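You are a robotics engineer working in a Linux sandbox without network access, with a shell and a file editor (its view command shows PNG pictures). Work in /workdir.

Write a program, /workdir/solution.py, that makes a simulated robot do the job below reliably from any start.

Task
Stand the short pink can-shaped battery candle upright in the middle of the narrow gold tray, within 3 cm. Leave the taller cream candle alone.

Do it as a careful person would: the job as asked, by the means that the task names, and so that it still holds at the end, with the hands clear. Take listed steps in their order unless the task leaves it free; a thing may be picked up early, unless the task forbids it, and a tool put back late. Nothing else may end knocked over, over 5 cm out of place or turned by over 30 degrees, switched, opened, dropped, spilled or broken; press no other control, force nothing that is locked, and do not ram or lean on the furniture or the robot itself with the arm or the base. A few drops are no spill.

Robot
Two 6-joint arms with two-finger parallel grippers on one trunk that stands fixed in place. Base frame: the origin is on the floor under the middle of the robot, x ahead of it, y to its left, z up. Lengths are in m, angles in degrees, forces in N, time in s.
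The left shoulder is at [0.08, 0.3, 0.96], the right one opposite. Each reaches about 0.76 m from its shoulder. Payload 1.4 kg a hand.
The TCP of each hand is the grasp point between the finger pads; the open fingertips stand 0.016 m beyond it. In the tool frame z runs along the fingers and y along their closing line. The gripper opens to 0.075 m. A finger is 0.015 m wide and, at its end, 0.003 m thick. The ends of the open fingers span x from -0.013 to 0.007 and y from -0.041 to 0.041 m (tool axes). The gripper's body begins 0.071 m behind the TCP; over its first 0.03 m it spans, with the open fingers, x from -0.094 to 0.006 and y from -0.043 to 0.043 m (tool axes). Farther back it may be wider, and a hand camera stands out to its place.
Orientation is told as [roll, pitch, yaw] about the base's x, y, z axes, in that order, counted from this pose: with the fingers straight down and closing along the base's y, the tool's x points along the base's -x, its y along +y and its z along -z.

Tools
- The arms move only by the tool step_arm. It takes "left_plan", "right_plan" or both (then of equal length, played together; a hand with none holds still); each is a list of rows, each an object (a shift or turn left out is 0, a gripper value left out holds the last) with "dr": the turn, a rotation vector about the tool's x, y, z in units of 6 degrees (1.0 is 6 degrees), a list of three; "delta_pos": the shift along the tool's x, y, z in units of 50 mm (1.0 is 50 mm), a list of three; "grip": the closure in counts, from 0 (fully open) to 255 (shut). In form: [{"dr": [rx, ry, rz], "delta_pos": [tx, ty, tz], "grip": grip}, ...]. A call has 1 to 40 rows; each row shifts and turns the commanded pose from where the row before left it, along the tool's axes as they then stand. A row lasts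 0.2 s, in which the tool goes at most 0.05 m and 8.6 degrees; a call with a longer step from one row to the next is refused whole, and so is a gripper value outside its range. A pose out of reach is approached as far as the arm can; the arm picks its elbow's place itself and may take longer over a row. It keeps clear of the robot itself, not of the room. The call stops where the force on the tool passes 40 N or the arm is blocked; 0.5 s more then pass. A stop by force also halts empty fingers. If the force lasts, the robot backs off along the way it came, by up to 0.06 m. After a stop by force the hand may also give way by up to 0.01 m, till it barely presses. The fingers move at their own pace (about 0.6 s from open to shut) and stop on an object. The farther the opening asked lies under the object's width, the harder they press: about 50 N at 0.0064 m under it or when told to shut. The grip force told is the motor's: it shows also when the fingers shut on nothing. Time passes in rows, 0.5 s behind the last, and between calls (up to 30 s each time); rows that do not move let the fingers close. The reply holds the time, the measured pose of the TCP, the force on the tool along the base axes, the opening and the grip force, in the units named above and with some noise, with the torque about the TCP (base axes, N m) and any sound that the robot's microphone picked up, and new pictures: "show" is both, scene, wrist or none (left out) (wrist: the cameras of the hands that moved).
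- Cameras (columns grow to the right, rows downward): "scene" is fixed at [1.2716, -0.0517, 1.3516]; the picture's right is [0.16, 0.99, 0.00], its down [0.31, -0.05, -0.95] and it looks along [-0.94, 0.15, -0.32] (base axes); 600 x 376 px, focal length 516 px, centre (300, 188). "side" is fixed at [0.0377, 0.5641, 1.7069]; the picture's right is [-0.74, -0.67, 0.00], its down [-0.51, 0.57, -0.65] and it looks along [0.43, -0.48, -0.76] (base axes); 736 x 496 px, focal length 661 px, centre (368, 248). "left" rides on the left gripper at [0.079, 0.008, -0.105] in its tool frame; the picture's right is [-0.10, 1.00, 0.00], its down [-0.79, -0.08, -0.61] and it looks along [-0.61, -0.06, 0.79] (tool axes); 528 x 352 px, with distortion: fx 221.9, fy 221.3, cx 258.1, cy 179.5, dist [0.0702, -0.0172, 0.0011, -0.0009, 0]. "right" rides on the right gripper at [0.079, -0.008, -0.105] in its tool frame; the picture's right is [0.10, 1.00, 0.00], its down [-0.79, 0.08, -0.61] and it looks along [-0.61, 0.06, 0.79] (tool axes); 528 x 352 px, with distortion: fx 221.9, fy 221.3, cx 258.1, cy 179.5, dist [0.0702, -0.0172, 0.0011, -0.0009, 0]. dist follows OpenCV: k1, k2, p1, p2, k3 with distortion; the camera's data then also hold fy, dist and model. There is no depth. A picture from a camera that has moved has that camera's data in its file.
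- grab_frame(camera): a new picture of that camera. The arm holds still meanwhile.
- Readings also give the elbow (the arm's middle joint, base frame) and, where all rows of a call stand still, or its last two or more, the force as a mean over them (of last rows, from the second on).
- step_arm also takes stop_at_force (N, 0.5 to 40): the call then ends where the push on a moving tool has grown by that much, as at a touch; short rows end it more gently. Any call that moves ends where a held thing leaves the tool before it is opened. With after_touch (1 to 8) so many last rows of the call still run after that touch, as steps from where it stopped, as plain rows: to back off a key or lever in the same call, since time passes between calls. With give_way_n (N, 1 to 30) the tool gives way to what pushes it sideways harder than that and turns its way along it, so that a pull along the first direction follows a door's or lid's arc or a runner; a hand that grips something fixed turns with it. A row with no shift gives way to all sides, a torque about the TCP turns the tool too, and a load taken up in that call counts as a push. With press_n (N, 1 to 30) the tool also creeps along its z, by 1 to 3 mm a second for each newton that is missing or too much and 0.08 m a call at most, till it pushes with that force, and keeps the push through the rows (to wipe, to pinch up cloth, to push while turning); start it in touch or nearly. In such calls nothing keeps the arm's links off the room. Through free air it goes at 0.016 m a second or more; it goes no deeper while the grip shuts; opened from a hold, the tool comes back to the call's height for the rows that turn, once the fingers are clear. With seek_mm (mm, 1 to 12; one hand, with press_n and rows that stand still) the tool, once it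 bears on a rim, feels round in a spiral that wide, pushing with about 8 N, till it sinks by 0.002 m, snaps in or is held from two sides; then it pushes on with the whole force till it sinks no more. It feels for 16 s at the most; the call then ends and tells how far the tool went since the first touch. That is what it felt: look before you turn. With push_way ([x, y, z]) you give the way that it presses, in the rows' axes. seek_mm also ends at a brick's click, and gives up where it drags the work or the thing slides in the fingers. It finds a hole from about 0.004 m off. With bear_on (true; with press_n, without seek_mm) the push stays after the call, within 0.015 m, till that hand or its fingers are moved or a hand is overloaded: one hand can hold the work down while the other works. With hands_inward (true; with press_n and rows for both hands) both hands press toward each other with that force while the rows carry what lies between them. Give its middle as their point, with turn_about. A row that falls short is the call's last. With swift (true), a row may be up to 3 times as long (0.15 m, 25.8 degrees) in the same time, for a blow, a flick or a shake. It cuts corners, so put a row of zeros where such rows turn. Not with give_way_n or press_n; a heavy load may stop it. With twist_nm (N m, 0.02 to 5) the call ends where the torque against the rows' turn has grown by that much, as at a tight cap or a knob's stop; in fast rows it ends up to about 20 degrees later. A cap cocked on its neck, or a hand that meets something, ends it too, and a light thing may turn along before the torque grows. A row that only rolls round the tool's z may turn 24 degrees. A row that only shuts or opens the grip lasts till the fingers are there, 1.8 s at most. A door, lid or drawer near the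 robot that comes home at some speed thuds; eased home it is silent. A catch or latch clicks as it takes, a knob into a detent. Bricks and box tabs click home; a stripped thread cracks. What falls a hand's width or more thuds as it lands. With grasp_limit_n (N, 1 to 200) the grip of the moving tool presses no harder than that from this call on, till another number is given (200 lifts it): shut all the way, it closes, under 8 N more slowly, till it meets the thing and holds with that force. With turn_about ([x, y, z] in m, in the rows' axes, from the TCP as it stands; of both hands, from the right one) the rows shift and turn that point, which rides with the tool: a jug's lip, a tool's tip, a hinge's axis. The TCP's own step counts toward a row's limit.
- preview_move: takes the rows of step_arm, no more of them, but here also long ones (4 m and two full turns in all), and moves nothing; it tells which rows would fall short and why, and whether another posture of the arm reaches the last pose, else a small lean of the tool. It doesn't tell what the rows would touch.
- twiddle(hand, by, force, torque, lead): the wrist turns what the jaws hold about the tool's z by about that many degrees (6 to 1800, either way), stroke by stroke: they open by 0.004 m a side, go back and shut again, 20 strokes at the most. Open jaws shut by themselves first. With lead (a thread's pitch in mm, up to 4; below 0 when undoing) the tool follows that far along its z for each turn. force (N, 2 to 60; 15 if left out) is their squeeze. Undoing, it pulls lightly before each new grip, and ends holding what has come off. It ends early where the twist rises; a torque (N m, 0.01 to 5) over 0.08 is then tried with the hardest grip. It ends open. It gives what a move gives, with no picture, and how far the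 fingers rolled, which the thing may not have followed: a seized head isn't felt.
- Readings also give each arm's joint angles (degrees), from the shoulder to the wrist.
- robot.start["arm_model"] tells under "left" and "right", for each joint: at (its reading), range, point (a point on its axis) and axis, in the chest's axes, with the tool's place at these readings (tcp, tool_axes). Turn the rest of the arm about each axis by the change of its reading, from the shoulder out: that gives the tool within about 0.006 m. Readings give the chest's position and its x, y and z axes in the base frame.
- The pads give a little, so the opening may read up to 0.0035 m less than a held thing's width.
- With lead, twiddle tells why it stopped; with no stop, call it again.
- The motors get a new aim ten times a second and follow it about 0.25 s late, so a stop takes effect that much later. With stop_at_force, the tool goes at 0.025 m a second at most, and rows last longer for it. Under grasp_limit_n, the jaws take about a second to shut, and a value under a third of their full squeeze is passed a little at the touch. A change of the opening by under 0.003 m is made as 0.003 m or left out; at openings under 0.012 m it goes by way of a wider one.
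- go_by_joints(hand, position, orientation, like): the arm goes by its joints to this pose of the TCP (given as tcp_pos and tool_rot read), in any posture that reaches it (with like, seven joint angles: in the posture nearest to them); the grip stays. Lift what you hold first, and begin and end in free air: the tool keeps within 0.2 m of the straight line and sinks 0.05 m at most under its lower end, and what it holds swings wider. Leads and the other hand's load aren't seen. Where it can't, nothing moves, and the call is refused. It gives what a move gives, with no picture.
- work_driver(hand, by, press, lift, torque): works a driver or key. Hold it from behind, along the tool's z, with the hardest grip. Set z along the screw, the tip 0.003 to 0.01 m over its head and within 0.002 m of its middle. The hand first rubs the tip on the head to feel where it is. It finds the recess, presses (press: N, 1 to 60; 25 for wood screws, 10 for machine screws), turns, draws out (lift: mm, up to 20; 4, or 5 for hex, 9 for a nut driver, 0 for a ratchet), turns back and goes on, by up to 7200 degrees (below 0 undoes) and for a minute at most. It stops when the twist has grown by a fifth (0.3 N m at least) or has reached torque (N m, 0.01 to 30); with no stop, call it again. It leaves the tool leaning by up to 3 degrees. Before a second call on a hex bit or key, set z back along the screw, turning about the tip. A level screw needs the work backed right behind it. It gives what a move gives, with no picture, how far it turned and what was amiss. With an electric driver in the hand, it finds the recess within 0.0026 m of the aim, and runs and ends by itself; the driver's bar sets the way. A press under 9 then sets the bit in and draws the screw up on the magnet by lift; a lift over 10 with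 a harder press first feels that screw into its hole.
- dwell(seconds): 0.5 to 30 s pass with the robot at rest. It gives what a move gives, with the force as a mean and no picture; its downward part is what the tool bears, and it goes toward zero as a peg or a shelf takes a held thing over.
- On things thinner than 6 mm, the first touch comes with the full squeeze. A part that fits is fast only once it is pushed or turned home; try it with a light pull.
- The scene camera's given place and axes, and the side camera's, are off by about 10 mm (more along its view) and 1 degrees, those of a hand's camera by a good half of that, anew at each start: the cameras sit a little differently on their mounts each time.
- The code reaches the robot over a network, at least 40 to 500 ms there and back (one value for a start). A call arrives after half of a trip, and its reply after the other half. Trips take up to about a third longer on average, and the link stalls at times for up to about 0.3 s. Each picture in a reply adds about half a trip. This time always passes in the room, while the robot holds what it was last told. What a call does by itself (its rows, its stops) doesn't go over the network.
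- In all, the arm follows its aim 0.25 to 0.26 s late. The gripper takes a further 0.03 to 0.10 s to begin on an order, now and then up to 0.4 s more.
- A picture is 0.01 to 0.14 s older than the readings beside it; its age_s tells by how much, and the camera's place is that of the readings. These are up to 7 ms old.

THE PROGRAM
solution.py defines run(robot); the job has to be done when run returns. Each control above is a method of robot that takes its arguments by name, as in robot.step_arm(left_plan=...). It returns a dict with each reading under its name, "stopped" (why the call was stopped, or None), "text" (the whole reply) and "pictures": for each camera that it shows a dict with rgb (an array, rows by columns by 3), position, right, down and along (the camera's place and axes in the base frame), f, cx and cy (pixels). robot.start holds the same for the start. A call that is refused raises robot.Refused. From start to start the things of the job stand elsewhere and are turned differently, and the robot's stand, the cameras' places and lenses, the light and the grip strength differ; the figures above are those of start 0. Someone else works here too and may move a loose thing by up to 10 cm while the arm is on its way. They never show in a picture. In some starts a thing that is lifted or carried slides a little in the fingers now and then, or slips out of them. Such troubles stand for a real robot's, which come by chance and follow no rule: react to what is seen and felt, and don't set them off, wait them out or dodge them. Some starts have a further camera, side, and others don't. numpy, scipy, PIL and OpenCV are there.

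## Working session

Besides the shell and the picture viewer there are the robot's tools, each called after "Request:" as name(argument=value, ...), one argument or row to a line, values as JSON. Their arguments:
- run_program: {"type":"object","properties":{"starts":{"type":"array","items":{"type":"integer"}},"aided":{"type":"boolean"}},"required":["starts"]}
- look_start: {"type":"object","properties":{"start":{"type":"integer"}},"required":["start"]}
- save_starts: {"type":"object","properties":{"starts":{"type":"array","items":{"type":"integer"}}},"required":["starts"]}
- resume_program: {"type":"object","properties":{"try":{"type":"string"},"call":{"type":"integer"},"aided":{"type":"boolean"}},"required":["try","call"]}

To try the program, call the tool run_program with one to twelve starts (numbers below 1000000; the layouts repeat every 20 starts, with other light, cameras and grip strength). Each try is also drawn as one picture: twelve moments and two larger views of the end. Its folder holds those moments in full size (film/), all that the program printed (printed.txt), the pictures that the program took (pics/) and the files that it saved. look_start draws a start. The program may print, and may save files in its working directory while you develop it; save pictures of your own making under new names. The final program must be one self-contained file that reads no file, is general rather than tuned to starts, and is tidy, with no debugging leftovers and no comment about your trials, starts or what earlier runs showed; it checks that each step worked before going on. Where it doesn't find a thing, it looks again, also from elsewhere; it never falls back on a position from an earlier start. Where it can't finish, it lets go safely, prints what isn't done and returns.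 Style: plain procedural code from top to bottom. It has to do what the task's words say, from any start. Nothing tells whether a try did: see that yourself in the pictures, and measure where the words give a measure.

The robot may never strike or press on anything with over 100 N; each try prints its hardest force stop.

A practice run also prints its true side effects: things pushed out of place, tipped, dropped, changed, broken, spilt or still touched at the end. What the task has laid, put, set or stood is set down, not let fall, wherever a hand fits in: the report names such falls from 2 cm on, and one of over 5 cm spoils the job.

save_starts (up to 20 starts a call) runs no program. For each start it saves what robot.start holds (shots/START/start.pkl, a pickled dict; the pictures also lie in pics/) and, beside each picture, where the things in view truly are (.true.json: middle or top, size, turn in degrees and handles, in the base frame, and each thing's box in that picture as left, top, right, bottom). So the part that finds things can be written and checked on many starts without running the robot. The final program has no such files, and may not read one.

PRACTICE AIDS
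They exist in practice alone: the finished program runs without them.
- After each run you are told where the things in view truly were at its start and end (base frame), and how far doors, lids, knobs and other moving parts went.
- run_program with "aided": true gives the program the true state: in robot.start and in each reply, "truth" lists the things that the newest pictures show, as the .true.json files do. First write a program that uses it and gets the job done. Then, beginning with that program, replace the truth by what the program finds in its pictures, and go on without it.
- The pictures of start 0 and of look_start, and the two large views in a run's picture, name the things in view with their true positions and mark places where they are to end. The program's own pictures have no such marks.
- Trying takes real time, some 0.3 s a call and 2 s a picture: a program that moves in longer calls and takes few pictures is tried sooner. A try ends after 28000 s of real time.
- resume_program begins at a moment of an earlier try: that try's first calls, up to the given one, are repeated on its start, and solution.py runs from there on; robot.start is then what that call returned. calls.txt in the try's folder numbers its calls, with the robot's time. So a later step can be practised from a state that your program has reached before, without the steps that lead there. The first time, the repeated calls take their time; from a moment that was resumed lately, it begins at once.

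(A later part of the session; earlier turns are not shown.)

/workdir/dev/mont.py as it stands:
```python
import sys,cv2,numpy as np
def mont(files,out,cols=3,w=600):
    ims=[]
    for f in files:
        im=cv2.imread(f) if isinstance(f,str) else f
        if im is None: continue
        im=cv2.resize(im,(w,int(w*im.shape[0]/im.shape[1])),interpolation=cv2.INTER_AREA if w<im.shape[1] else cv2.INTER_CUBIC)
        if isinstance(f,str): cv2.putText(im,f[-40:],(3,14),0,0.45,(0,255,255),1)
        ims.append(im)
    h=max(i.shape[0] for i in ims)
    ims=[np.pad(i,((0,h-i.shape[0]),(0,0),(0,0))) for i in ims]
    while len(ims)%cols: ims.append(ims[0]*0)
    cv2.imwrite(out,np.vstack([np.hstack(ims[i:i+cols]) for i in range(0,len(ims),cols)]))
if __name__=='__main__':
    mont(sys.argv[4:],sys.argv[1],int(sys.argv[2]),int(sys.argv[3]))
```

View /workdir/dev/a.png

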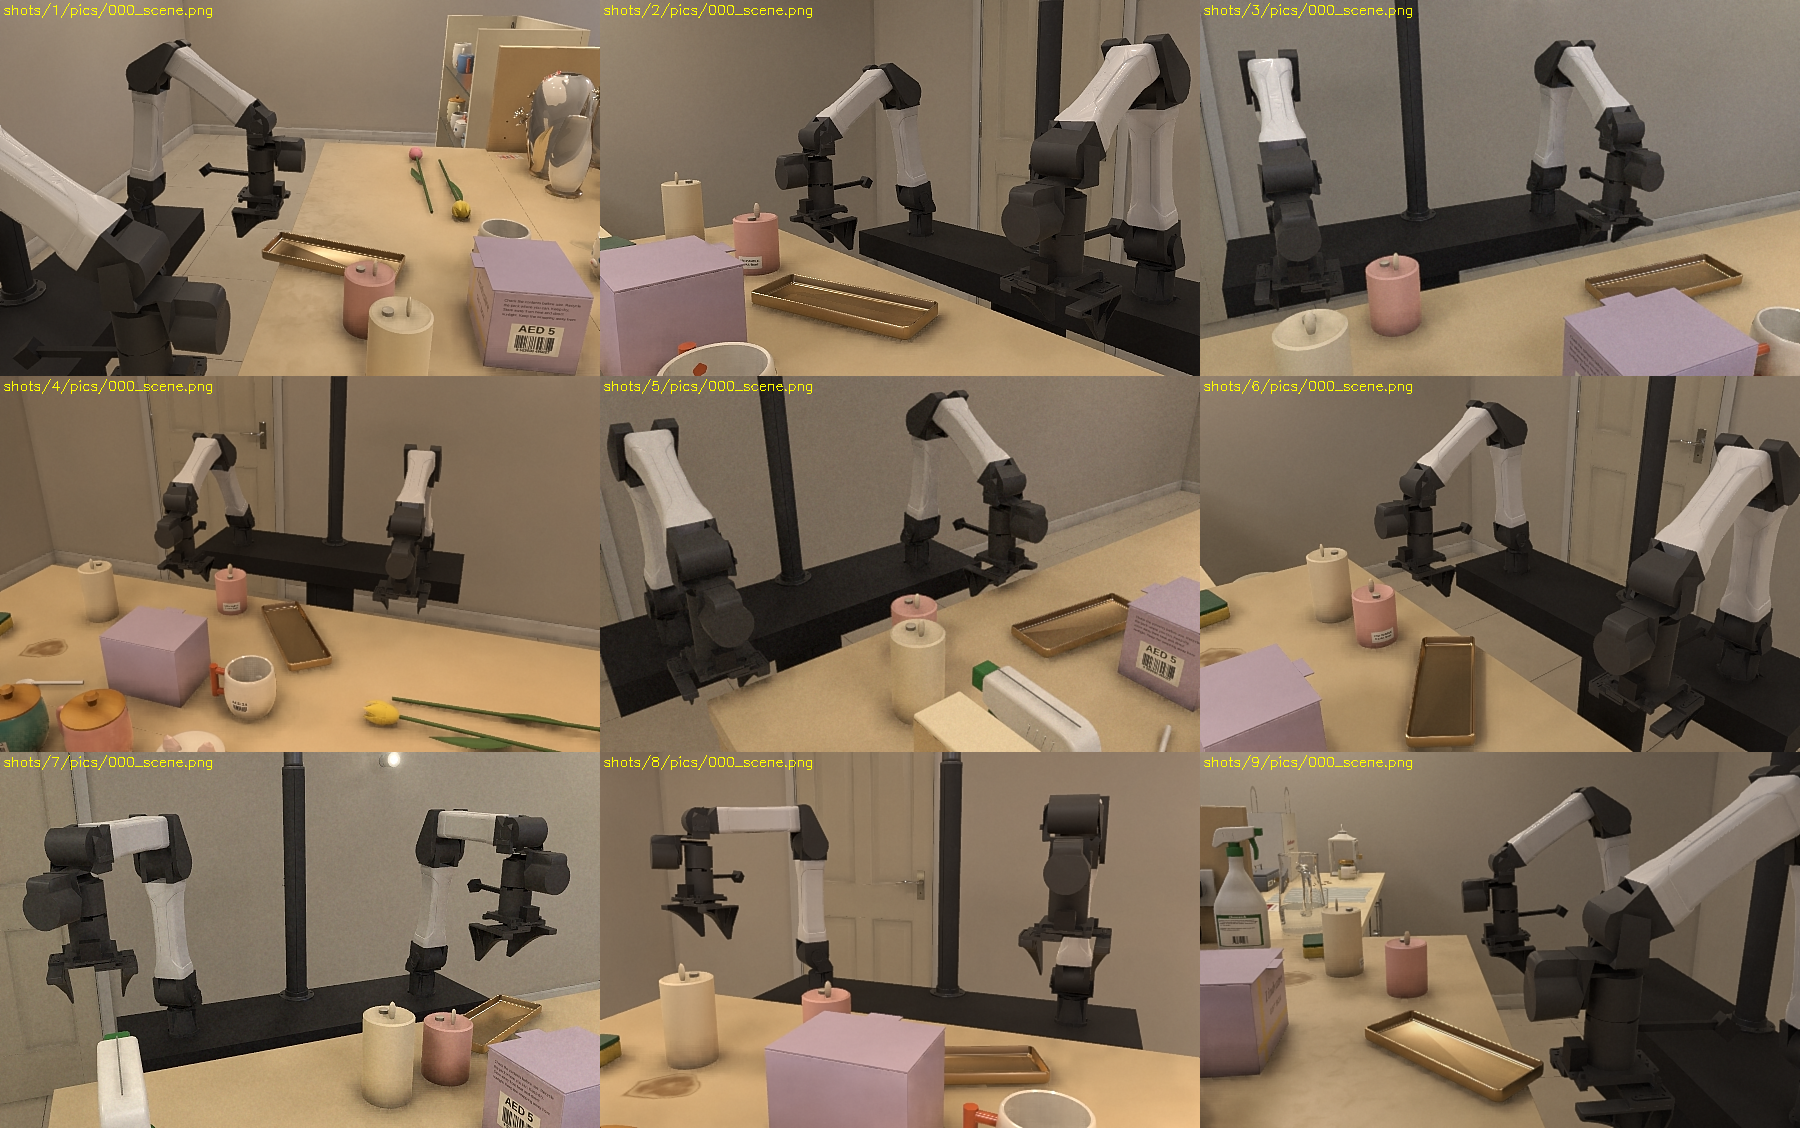

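View /workdir/dev/b.png

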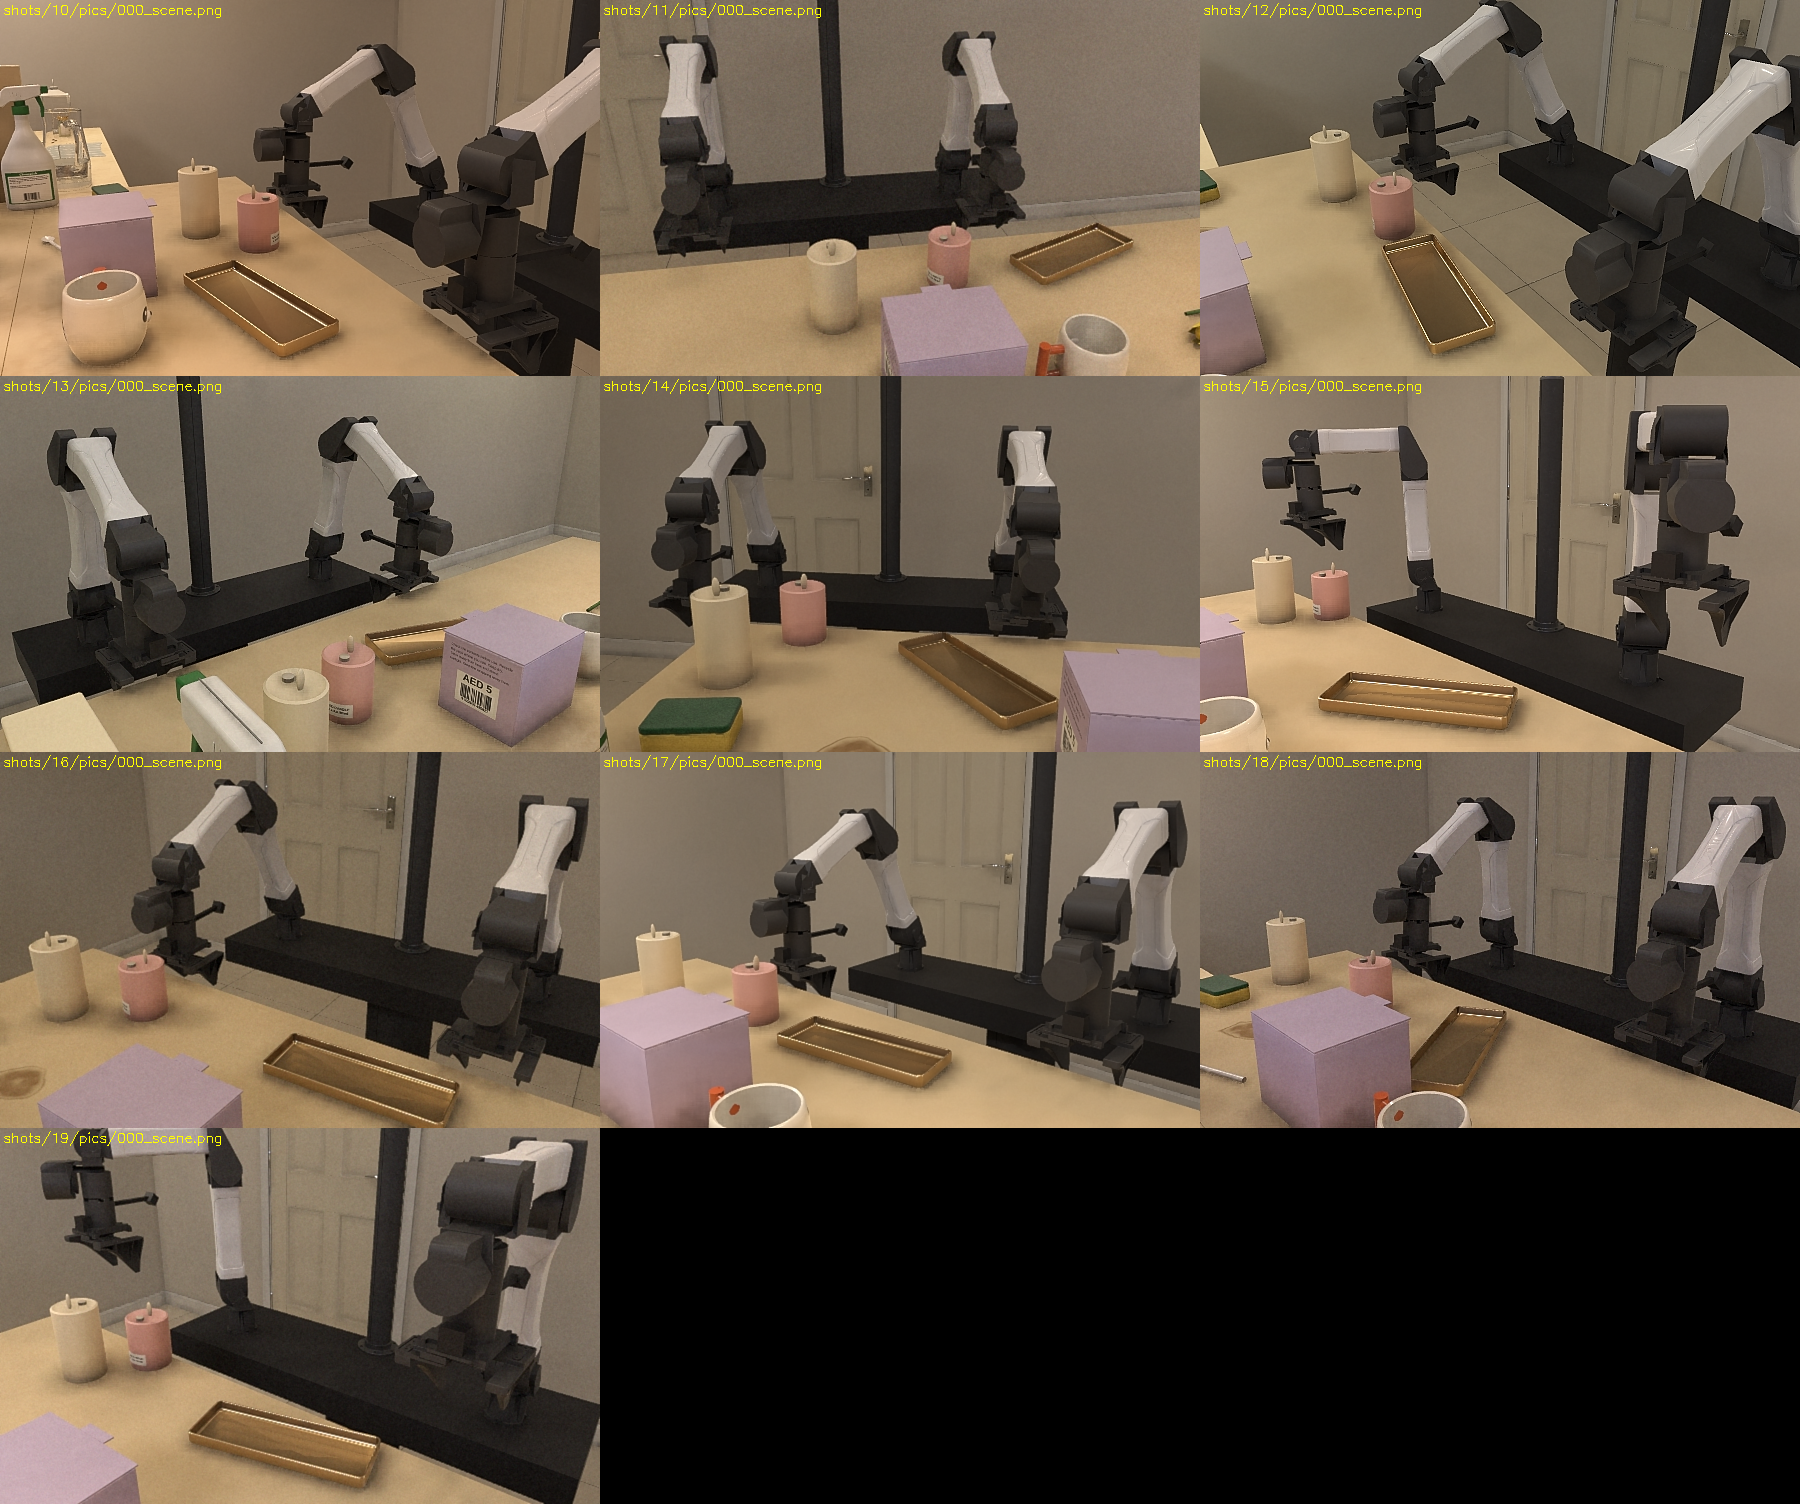

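View /workdir/dev/c.png

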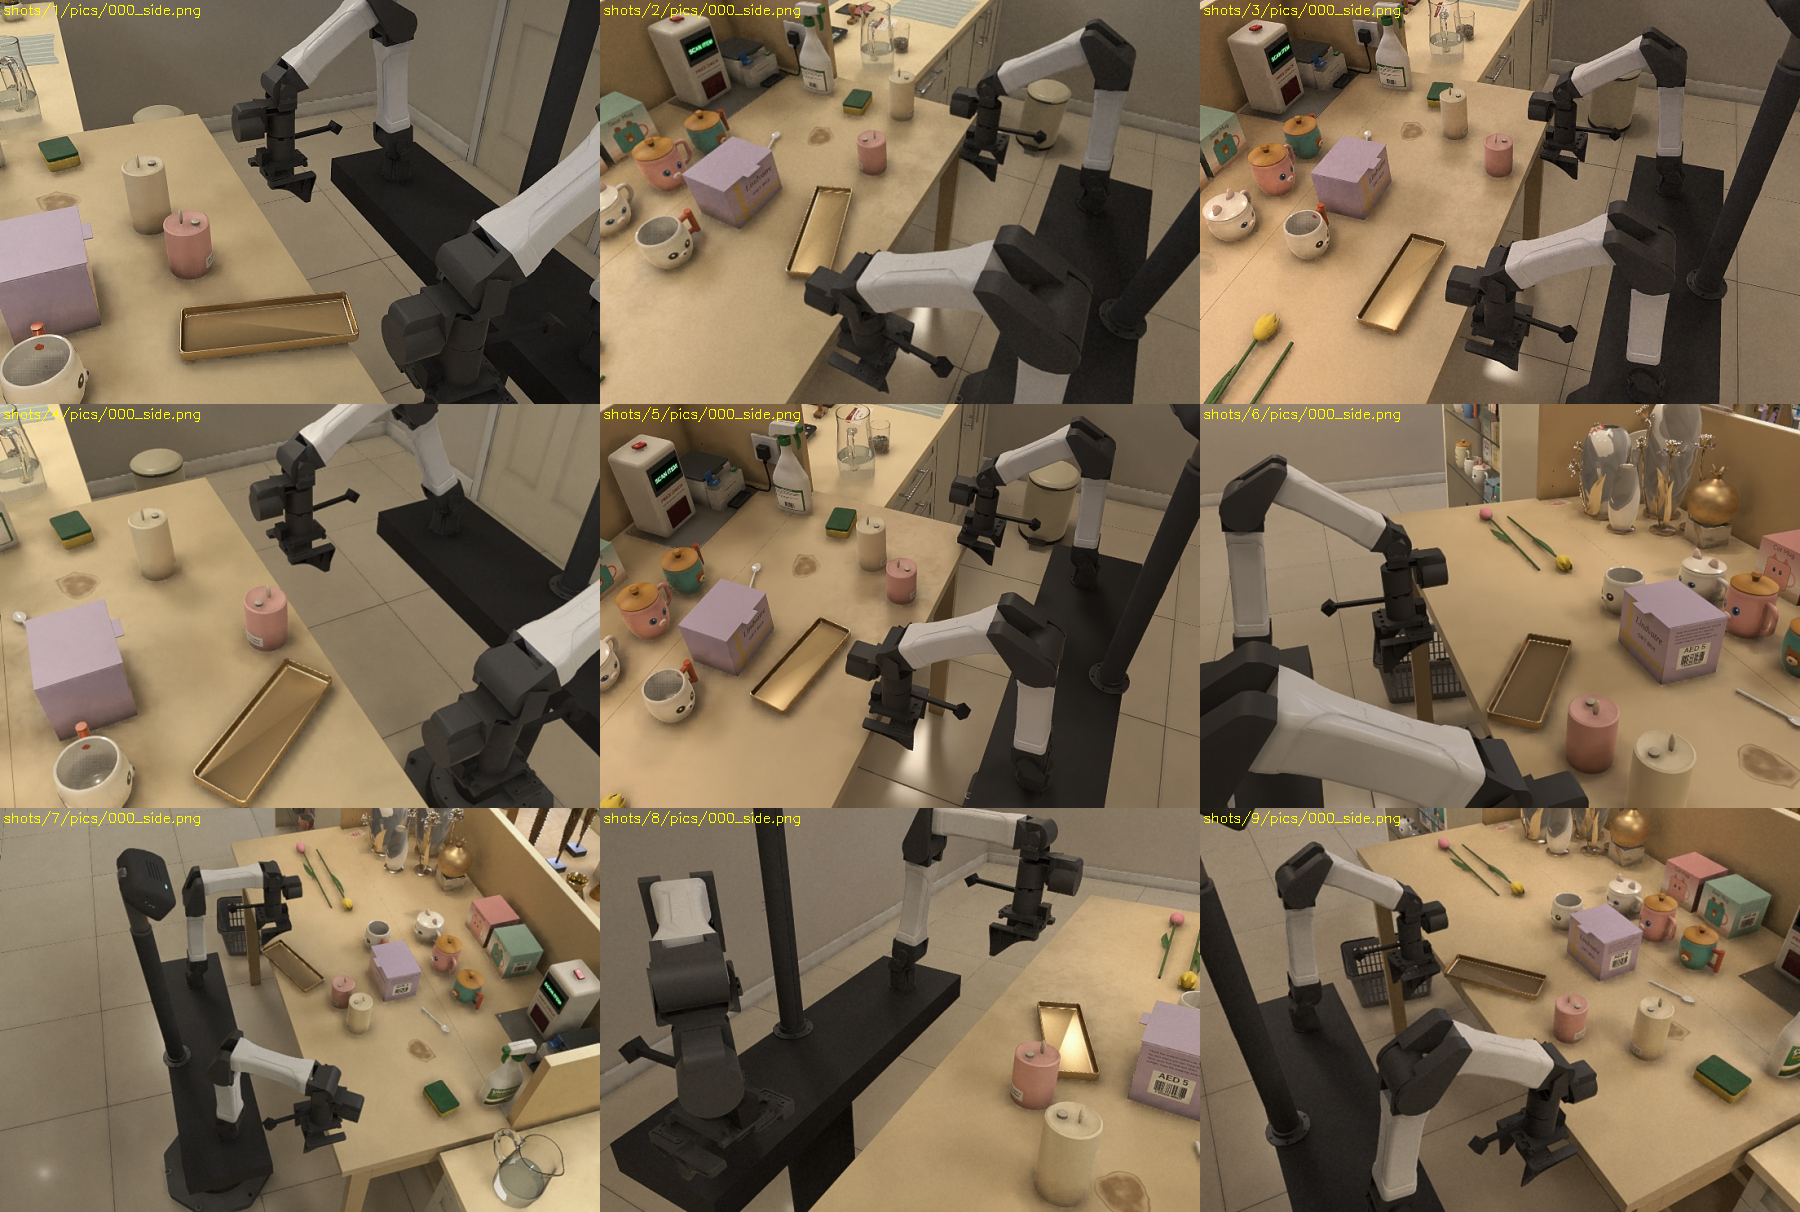

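View /workdir/dev/d.png

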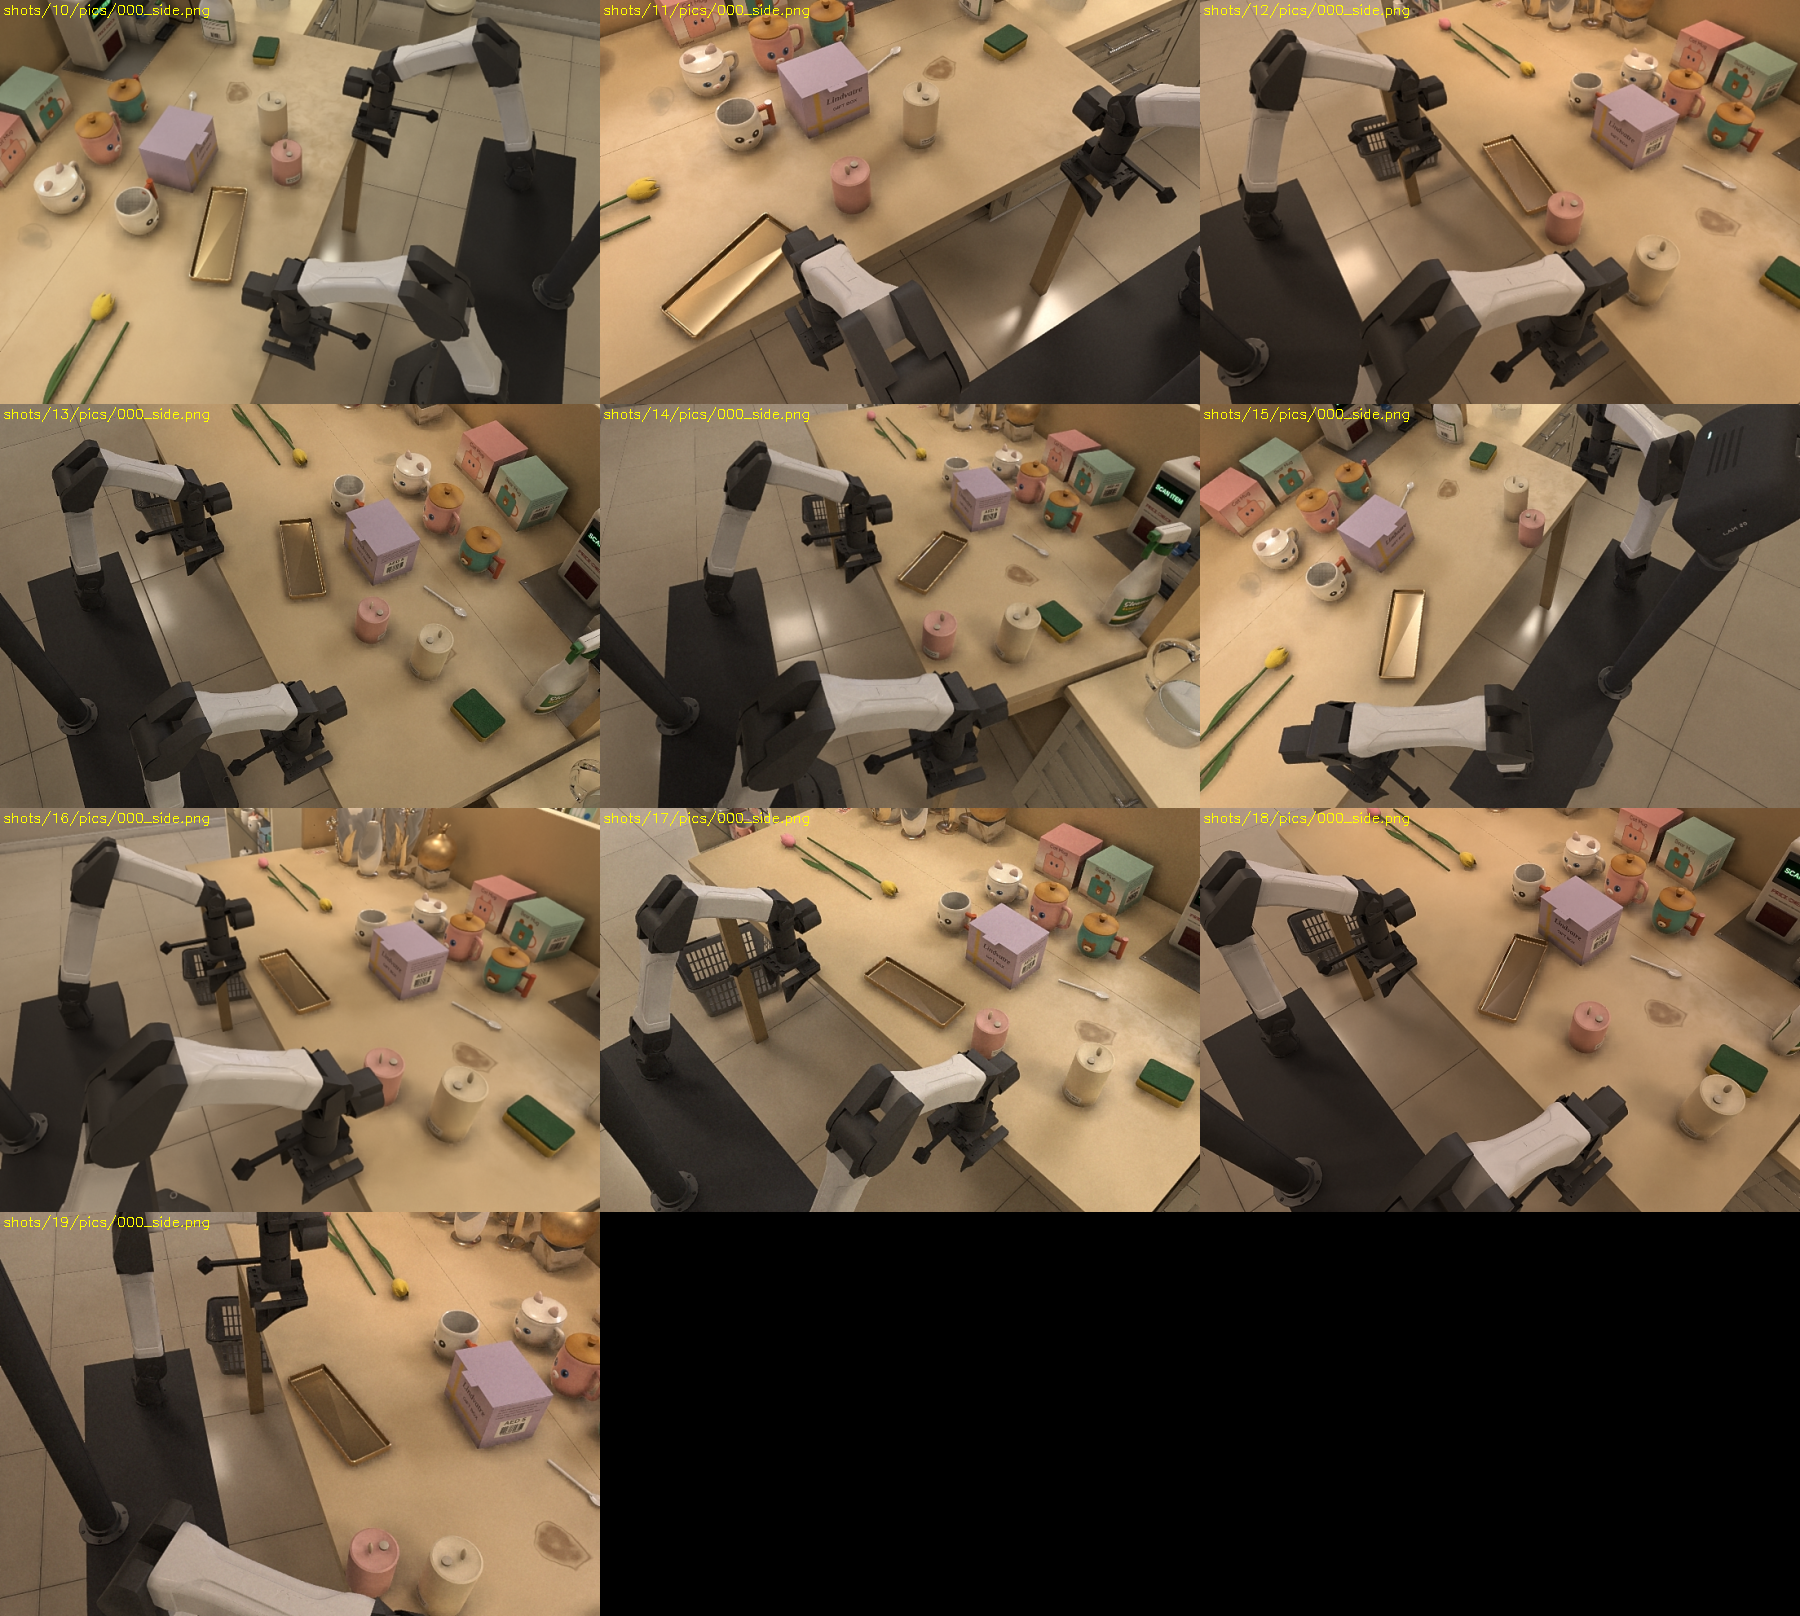

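```bash
cd /workdir; cat > solution.py <<'E'
import numpy as np, pickle
from scipy.spatial.transform import Rotation as Rot
R0=np.diag([-1.,1,-1])
LOG=[]
def pose(r,h):
    return np.array(r[h+'_tcp_pos']),Rot.from_euler('xyz',r[h+'_tool_rot'],degrees=True).as_matrix()@R0
def lean(yaw,tilt):
    return Rot.from_euler('yz',[-tilt,yaw],degrees=True).as_matrix()@R0
def run(robot):
    st=robot.start
    print(st['truth'])
    c=[t for t in st['truth'] if t['name']=='battery candle' and t['size'][2]<0.13][0]
    c=np.array(c['centre'])
    h='left'
    cmd=list(pose(st,h))
    def go(p,R,tag,show='none',step=0.03,grip=None,**kw):
        p0,Ra=cmd
        rv=Rot.from_matrix(Ra.T@R).as_rotvec()
        n=int(max(1,np.ceil(np.linalg.norm(p-p0)/step),np.ceil(np.degrees(np.linalg.norm(rv))/6)))
        rows=[]
        for i in range(n):
            Ri=Ra@Rot.from_rotvec(rv*i/n).as_matrix()
            rows.append({'dr':list(np.degrees(rv)/n/6),'delta_pos':list(Ri.T@(p-p0)/n/0.05)})
            if grip is not None: rows[-1]['grip']=grip
        if show!='none':kw['show']=show
        r=robot.step_arm(**{h+'_plan':rows},**kw)
        cmd[:]=[p,R]
        q,Q=pose(r,h)
        print(tag,'t',r['time'],'err',np.round((q-p)*1000,1),np.round(np.degrees(Rot.from_matrix(Q@R.T).as_rotvec()),2),r[h+'_wrist_force'],r[h+'_grip_width'],r[h+'_joint angles'],r['stopped'])
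        LOG.append((tag,r))
        return r
    base=np.array([0.06,0.3])
    d=c[:2]-base; yaw=np.degrees(np.arctan2(d[1],d[0])); u=np.append(d/np.linalg.norm(d),0); v=np.cross([0,0,1],u)
    r=go(cmd[0]+[0,0,0.2],cmd[1],'up','both')
    print(r['text'])
    g=np.array([c[0],c[1],0.98])
    R=lean(yaw,45)
    r=go(g-0.2*u+[0,0,0.12],lean(yaw,20),'look','both')
    r=go(g-0.12*u+[0,0,0.06],R,'pre0','both')
    r=go(g-0.10*u,R,'pre','both')
    for i in range(3): go(cmd[0],R,'still')
    for i in range(6): go(cmd[0]+0.002*v,R,'side+','wrist')
    for i in range(8): go(cmd[0]-0.002*v,R,'side-','wrist')
    r=go(g-0.10*u,R,'pre','wrist')
    for gr in (128,255,0):
        r=go(cmd[0],R,'grip%d'%gr,'wrist',grip=gr)
    r=go(g-0.06*u,R,'near','both')
    print(robot.preview_move(left_plan=[{'delta_pos':[0,0,8]}])['text'])
    r=robot.grab_frame(camera='side'); print(r.keys(), r['text'])
    pickle.dump(LOG,open('log.pkl','wb'))
E
```

```text
(no output)
```

Request:
run_program(
  starts=[0],
  aided=true,
)

```text
start 0: the program ran to its end; ended at 36 s after 28 calls; force stops 0; side effects: none; picture: runs/002_start0/film.png
truly, at the start (base frame, m): battery candle middle [0.547, 0.086, 0.976], turned -49.0 degrees; candle tray top [0.514, 0.351, 0.924], turned -103.0 degrees; gold candle tray middle [0.514, 0.351, 0.929], turned -103.0 degrees; pink candle button middle [0.536, 0.076, 1.01], slid to -0.0 (shut 0.0, open 0.002); battery candle middle [0.58, -0.092, 0.993], turned -90.0 degrees; cream candle button middle [0.565, -0.092, 1.045], slid to -0.0 (shut 0.0, open 0.002); sponge middle [0.72, -0.4, 0.936]
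truly, at the end (base frame, m): battery candle middle [0.547, 0.086, 0.976], turned -49.0 degrees; candle tray top [0.514, 0.351, 0.924], turned -103.0 degrees; pink candle button middle [0.536, 0.076, 1.01], slid to -0.0 (shut 0.0, open 0.002); gold candle tray middle [0.514, 0.351, 0.929], turned -103.0 degrees; battery candle middle [0.58, -0.092, 0.993], turned -90.0 degrees; cream candle button middle [0.565, -0.092, 1.045], slid to -0.0 (shut 0.0, open 0.002); gift box middle [0.755, 0.07, 0.977], turned -90.0 degrees; purple gift box lid middle [0.749, 0.07, 1.036], turned to 0.1 degrees (shut 0.0, open 115.0); orange-handled panda mug middle [0.767, 0.245, 0.96], turned -90.0 degrees; china spoon middle [0.83, -0.12, 0.924], turned -70.0 degrees; sponge middle [0.72, -0.4, 0.936]
truly, parts that move: pink candle button slides from 0 (shut) to 2 (open) mm: -0 at the start, -0 to -0 on the way, -0 at the end; cream candle button slides from 0 (shut) to 2 (open) mm: -0 at the start, -0 to -0 on the way, -0 at the end; purple gift box lid turns from 0 (shut) to 115 (open) degrees: 0.1 at the start, 0.1 to 0.1 on the way, 0.1 at the end
 13.8 err [  1.8  -3.8 -40.5] [-0.85 -1.26  0.14] [-0.8, -0.2, 5.2] 0.0748 [23.4, 7.3, 0.0, 116.2, 10.0, 89.6, 0.1] None
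side+ t 15.0 err [  1.1  -5.3 -40.5] [-0.98 -1.21 -0.01] [-1.7, -0.6, 4.5] 0.0752 [23.2, 7.3, 0.0, 116.2, 10.0, 89.3, -0.1] None
side+ t 16.1 err [  1.   -5.9 -40.6] [-1.21 -1.22 -0.22] [-2.0, -0.5, 2.5] 0.0752 [22.9, 7.3, 0.0, 116.2, 9.9, 88.8, -0.3] None
side+ t 17.3 err [  0.8  -6.6 -40.9] [-1.34 -1.16 -0.37] [-1.1, -2.1, 3.5] 0.0752 [22.6, 7.3, 0.0, 116.2, 9.9, 88.4, -0.5] None
side+ t 18.5 err [  0.3  -6.8 -40.9] [-1.41 -1.13 -0.44] [-1.2, -1.4, 2.9] 0.0752 [22.3, 7.3, 0.0, 116.3, 9.8, 88.0, -0.7] None
side- t 19.7 err [  1.   -5.3 -40.9] [-1.41 -1.13 -0.44] [-0.2, -1.0, 4.2] 0.0752 [22.3, 7.3, 0.0, 116.3, 9.8, 88.1, -0.7] None
side- t 20.8 err [  1.7  -4.1 -40.9] [-1.41 -1.13 -0.44] [-0.4, 0.6, 4.9] 0.0752 [22.4, 7.3, 0.0, 116.3, 9.8, 88.1, -0.7] None
side- t 22.0 err [  2.   -3.7 -41. ] [-1.41 -1.13 -0.64] [-1.0, 1.9, 4.7] 0.0752 [22.6, 7.3, 0.0, 116.3, 9.8, 88.2, -0.6] None
side- t 23.2 err [  2.8  -2.1 -40.9] [-1.34 -1.16 -0.57] [-1.9, 3.6, 3.8] 0.0748 [22.7, 7.3, 0.0, 116.3, 9.8, 88.3, -0.6] None
side- t 24.3 err [  3.2  -0.9 -40.4] [-1.07 -1.39 -0.41] [-1.7, 2.9, 4.7] 0.0748 [23.0, 7.3, 0.0, 116.3, 9.8, 88.9, -0.5] None
side- t 25.5 err [  4.1   0.8 -40.3] [-0.94 -1.44 -0.27] [-1.2, 3.7, 5.2] 0.0748 [23.1, 7.3, 0.0, 116.3, 9.8, 89.1, -0.4] None
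side- t 26.6 err [  4.7   2.1 -39.9] [-0.5  -1.64  0.04] [-0.5, 3.1, 3.4] 0.0748 [23.5, 7.2, 0.0, 116.3, 9.8, 90.1, -0.2] None
side- t 27.8 err [  5.4   3.7 -40. ] [-0.37 -1.7   0.18] [-0.9, 2.9, 4.0] 0.0748 [23.6, 7.2, 0.0, 116.3, 9.8, 90.3, -0.2] None
pre t 28.9 err [  4.    0.3 -40. ] [-0.37 -1.7   0.18] [-1.8, 2.1, 4.0] 0.0748 [23.6, 7.2, 0.0, 116.3, 9.8, 90.2, -0.2] None
grip128 t 30.3 err [  2.9   0.6 -41.2] [-0.45 -1.55  0.14] [-1.0, 0.9, 3.3] 0.0368 [23.6, 7.2, 0.0, 116.5, 9.7, 90.2, -0.1] None
grip255 t 31.7 err [  2.   -1.4 -42.6] [-0.82 -1.17 -0.16] [-2.4, 1.2, 1.4] 0.0 [23.6, 7.4, 0.0, 116.5, 9.7, 89.6, 0.0] None
grip0 t 33.3 err [ 10.4  12.7 -38.5] [ 1.44 -2.93  2.41] [-1.1, 3.3, 5.0] 0.0744 [22.8, 7.2, 0.0, 116.3, 9.4, 92.8, -0.8] None
near t 34.6 err [ -1.3   7.3 -39.6] [ 0.55 -1.01  0.55] [-7.3, 5.6, 2.4] 0.0744 [23.3, 14.5, 0.0, 106.8, 12.9, 90.7, -0.6] None
left hand would fall short: row 1 (row 1: the arm is stretched; short by 0.111 m and 0.0 degrees; no clear posture reaches the last pose from here)
dict_keys(['stopped', 'text', 'taken', 'truth', 'pictures']) taken
```

```bash
cd /workdir; ls runs/002_start0 runs/002_start0/pics | head -70; head -c 4500 runs/002_start0/printed.txt | tail -c 3300
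```

```text
runs/002_start0:
calls.txt
film
film.png
log.pkl
pics
printed.txt
solution.py

runs/002_start0/pics:
000_left.json
000_left.png
000_right.json
000_right.png
000_scene.json
000_scene.png
000_side.json
000_side.png
001_left.json
001_left.png
001_scene.json
001_scene.png
002_left.json
002_left.png
002_scene.json
002_scene.png
003_left.json
003_left.png
003_scene.json
003_scene.png
004_left.json
004_left.png
004_scene.json
004_scene.png
008_left.json
008_left.png
009_left.json
009_left.png
011_left.json
011_left.png
012_left.json
012_left.png
013_left.json
013_left.png
014_left.json
014_left.png
015_left.json
015_left.png
017_left.json
017_left.png
018_left.json
018_left.png
019_left.json
019_left.png
020_left.json
020_left.png
021_left.json
021_left.png
023_left.json
023_left.png
024_left.json
024_left.png
025_left.json
025_left.png
026_left.json
026_left.png
027_left.json
027_left.png
029_left.json
029_left.png
None
time: 2.0
left_tcp_pos: [0.3071, 0.3001, 1.0344]
left_tool_rot: [0.4, -0.6, -0.6]
left_wrist_force: [-3.4, -0.7, -2.1]
left_torque: [0.01, -0.02, 0.02]
left_grip_width: 0.0752
left_finger_force: 0.0
left_joint angles: [0.3, 4.7, 0.0, 87.2, 87.5, 90.4, -0.3]
left_elbow: [0.102, 0.3, 1.2229]
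left hand out of reach, approached as far as the arm can: row 6 (row 6: joint 4 at its end (1 is at the shoulder); short by 0.023 m and 0.0 degrees)
right_tcp_pos: [0.3063, -0.2976, 0.8843]
right_tool_rot: [0.5, -0.3, 0.5]
right_wrist_force: [0.1, 0.5, 0.0]
right_torque: [-0.02, -0.01, -0.01]
right_grip_width: 0.0752
right_finger_force: 0.1
right_joint angles: [0.3, 7.9, 0.0, 118.4, 53.4, 89.5, -0.2]
right_elbow: [0.1161, -0.2999, 1.2219]
left joints allow a turn about the tool's z of: [120.0, -120.0]
chest position: [-0.0, 0.0001, 0.9601]
chest axes: [[1.0, 0.0, 0.0], [0.0, 1.0, 0.0], [0.0, 0.0, 1.0]]
look t 4.4 err [ -3.8   2.8 -51.9] [-0.23  0.42  0.59] [-6.2, 1.7, -5.0] 0.0752 [23.3, 5.3, 0.0, 83.3, 71.8, 89.7, 0.3] None
pre0 t 6.5 err [  0.4   0.5 -51. ] [-0.22  0.2   0.24] [5.5, -1.6, 2.5] 0.0752 [23.6, 0.7, 0.0, 110.8, 23.6, 89.8, 0.2] None
pre t 8.2 err [  2.5  -2.2 -40.3] [-0.79 -1.29  0.11] [-1.3, 3.0, 7.3] 0.0748 [23.8, 7.3, 0.0, 116.1, 10.1, 90.0, 0.3] None
still t 9.5 err [  2.5  -2.1 -40.2] [-0.86 -1.26  0.04] [-0.6, 0.9, 4.4] 0.0748 [23.8, 7.3, 0.0, 116.1, 10.1, 89.9, 0.3] None
still t 10.6 err [  2.5  -2.1 -40.2] [-0.86 -1.26  0.04] [-0.7, 0.9, 5.1] 0.0748 [23.8, 7.3, 0.0, 116.1, 10.1, 89.9, 0.3] None
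still t 11.7 err [  2.5  -2.1 -40.2] [-0.86 -1.26  0.04] [-0.3, 0.9, 4.8] 0.0748 [23.8, 7.3, 0.0, 116.1, 10.1, 89.9, 0.3] None
side+ t 12.7 err [  2.4  -2.3 -40.4] [-0.79 -1.29  0.21] [-1.7, -0.1, 5.1] 0.0748 [23.5, 7.3, 0.0, 116.1, 10.1, 89.8, 0.1] None
side+ t 13.8 err [  1.8  -3.8 -40.5] [-0.85 -1.26  0.14] [-0.8, -0.2, 5.2] 0.0748 [23.4, 7.3, 0.0, 116.2, 10.0, 89.6, 0.1] None
side+ t 15.0 err [  1.1  -5.3 -40.5] [-0.98 -1.21 -0.01] [-1.7, -0.6, 4.5] 0.0752 [23.2, 7.3, 0.0, 116.2, 10.0, 89.3, -0.1] None
side+ t 16.1 err [  1.   -5.9 -40.6] [-1.21 -1.22 -0.22] [-2.0, -0.5, 2.5] 0.0752 [22.9, 7.3, 0.0, 116.2, 9.9, 88.8, -0.3] None
side+ t 17.3 err [  0.8  -6.6 -40.9] [-1.34 -1.16 -0.37] [-1.1, -2.1, 3.5] 0.0752 [22.6, 7.3, 0.0, 116.2, 9.9, 88.4, -0.5] None
side+ t 18.5 err [  0.3  -6.8 -40.9] [-1.41 -1.13 -0.44] [-1.2, -1.4, 2.9] 0.0752 [22.3, 7.3, 0.0, 116.3, 9.8, 88.0, -0.7] None
side- t 19.7 err [  1.   -5.3 -40.9] [-1.41 -1.13 -0.44] [-0.2, -1.0, 4.2] 0.0752 [22.3, 7.3, 0.0, 116.3, 9.8, 88.1, -0.7] None
side- t 20.8 err [  1.7  -4.1 -40.9] [-1.41 -1.13 -0.44] [-0.4, 0.6, 4.9] 0.0752 [22.4, 7.3, 0.0, 116.3, 9.8, 88.1, -0.7] None
side- t 22.0 err [  2.   -3.7 -41. ] [-1.41 -1.13 -0.64] [-1.0, 1.9, 4.7] 0.0752 [22.6, 7.3, 0.0, 116.3, 9.8, 88.2, -0.6] None
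side- t 23.2 err [  2.8  -2.1 -40.9] [-1.34 -1.16 -0.57] [-1.9, 3.6, 3.8] 0.0748 [22.7, 7.3, 0.0, 116.3, 9.8, 88.3, -0.6] None
side- t 24.3 err [  3.2  -0.9 -40.4] [-1.07 -1.39 -0.41] [-1.7, 2.9, 4.7] 0.0748 [23.0, 7.3, 0.0, 116.3, 9.8, 88.9, -0.5] None
side- t 25.5 err [  4.1   0.8 -40.3] [-0.94 -1.44 -0.27] [-1.2, 3.7, 5.2] 0.0748 [23.1, 7.3, 0.0, 116.3, 9.8, 89.1, -0.4] None
side- t 26.6 err [  4.7   2.1 -39.9] [-0.5  -1.64  0.04] [-0.5, 3.1, 3.4] 0.0748 [23.5, 7.2, 0.0, 116.3, 9.8
```

View /workdir/runs/002_start0/film.png

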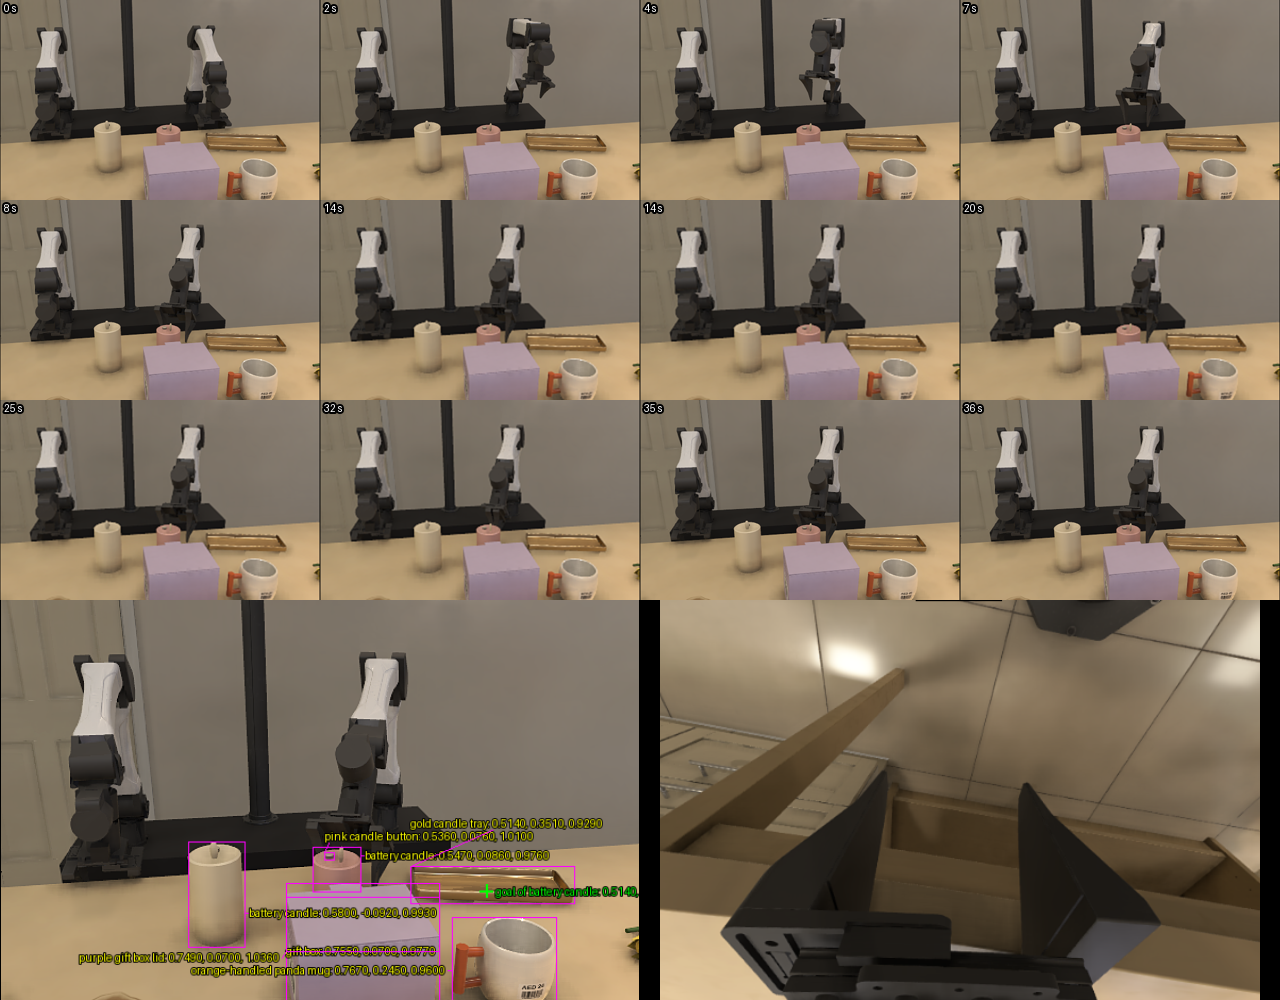

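```bash
cd /workdir; P=runs/002_start0/pics; ls $P/*.png | tail -8; python3 dev/mont.py dev/a.png 3 528 $P/001_left.png $P/002_left.png $P/003_left.png $P/004_left.png $P/026_left.png $P/027_left.png $P/029_left.png $P/030_left.png; cat runs/002_start0/calls.txt | head -5 | cut -c1-300
```

```text
runs/002_start0/pics/024_left.png
runs/002_start0/pics/025_left.png
runs/002_start0/pics/026_left.png
runs/002_start0/pics/027_left.png
runs/002_start0/pics/029_left.png
runs/002_start0/pics/030_left.png
runs/002_start0/pics/030_scene.png
runs/002_start0/pics/032_side.png
1 2.0 s step_arm
2 4.4 s step_arm
3 6.5 s step_arm
4 8.2 s step_arm
5 9.5 s step_arm
```

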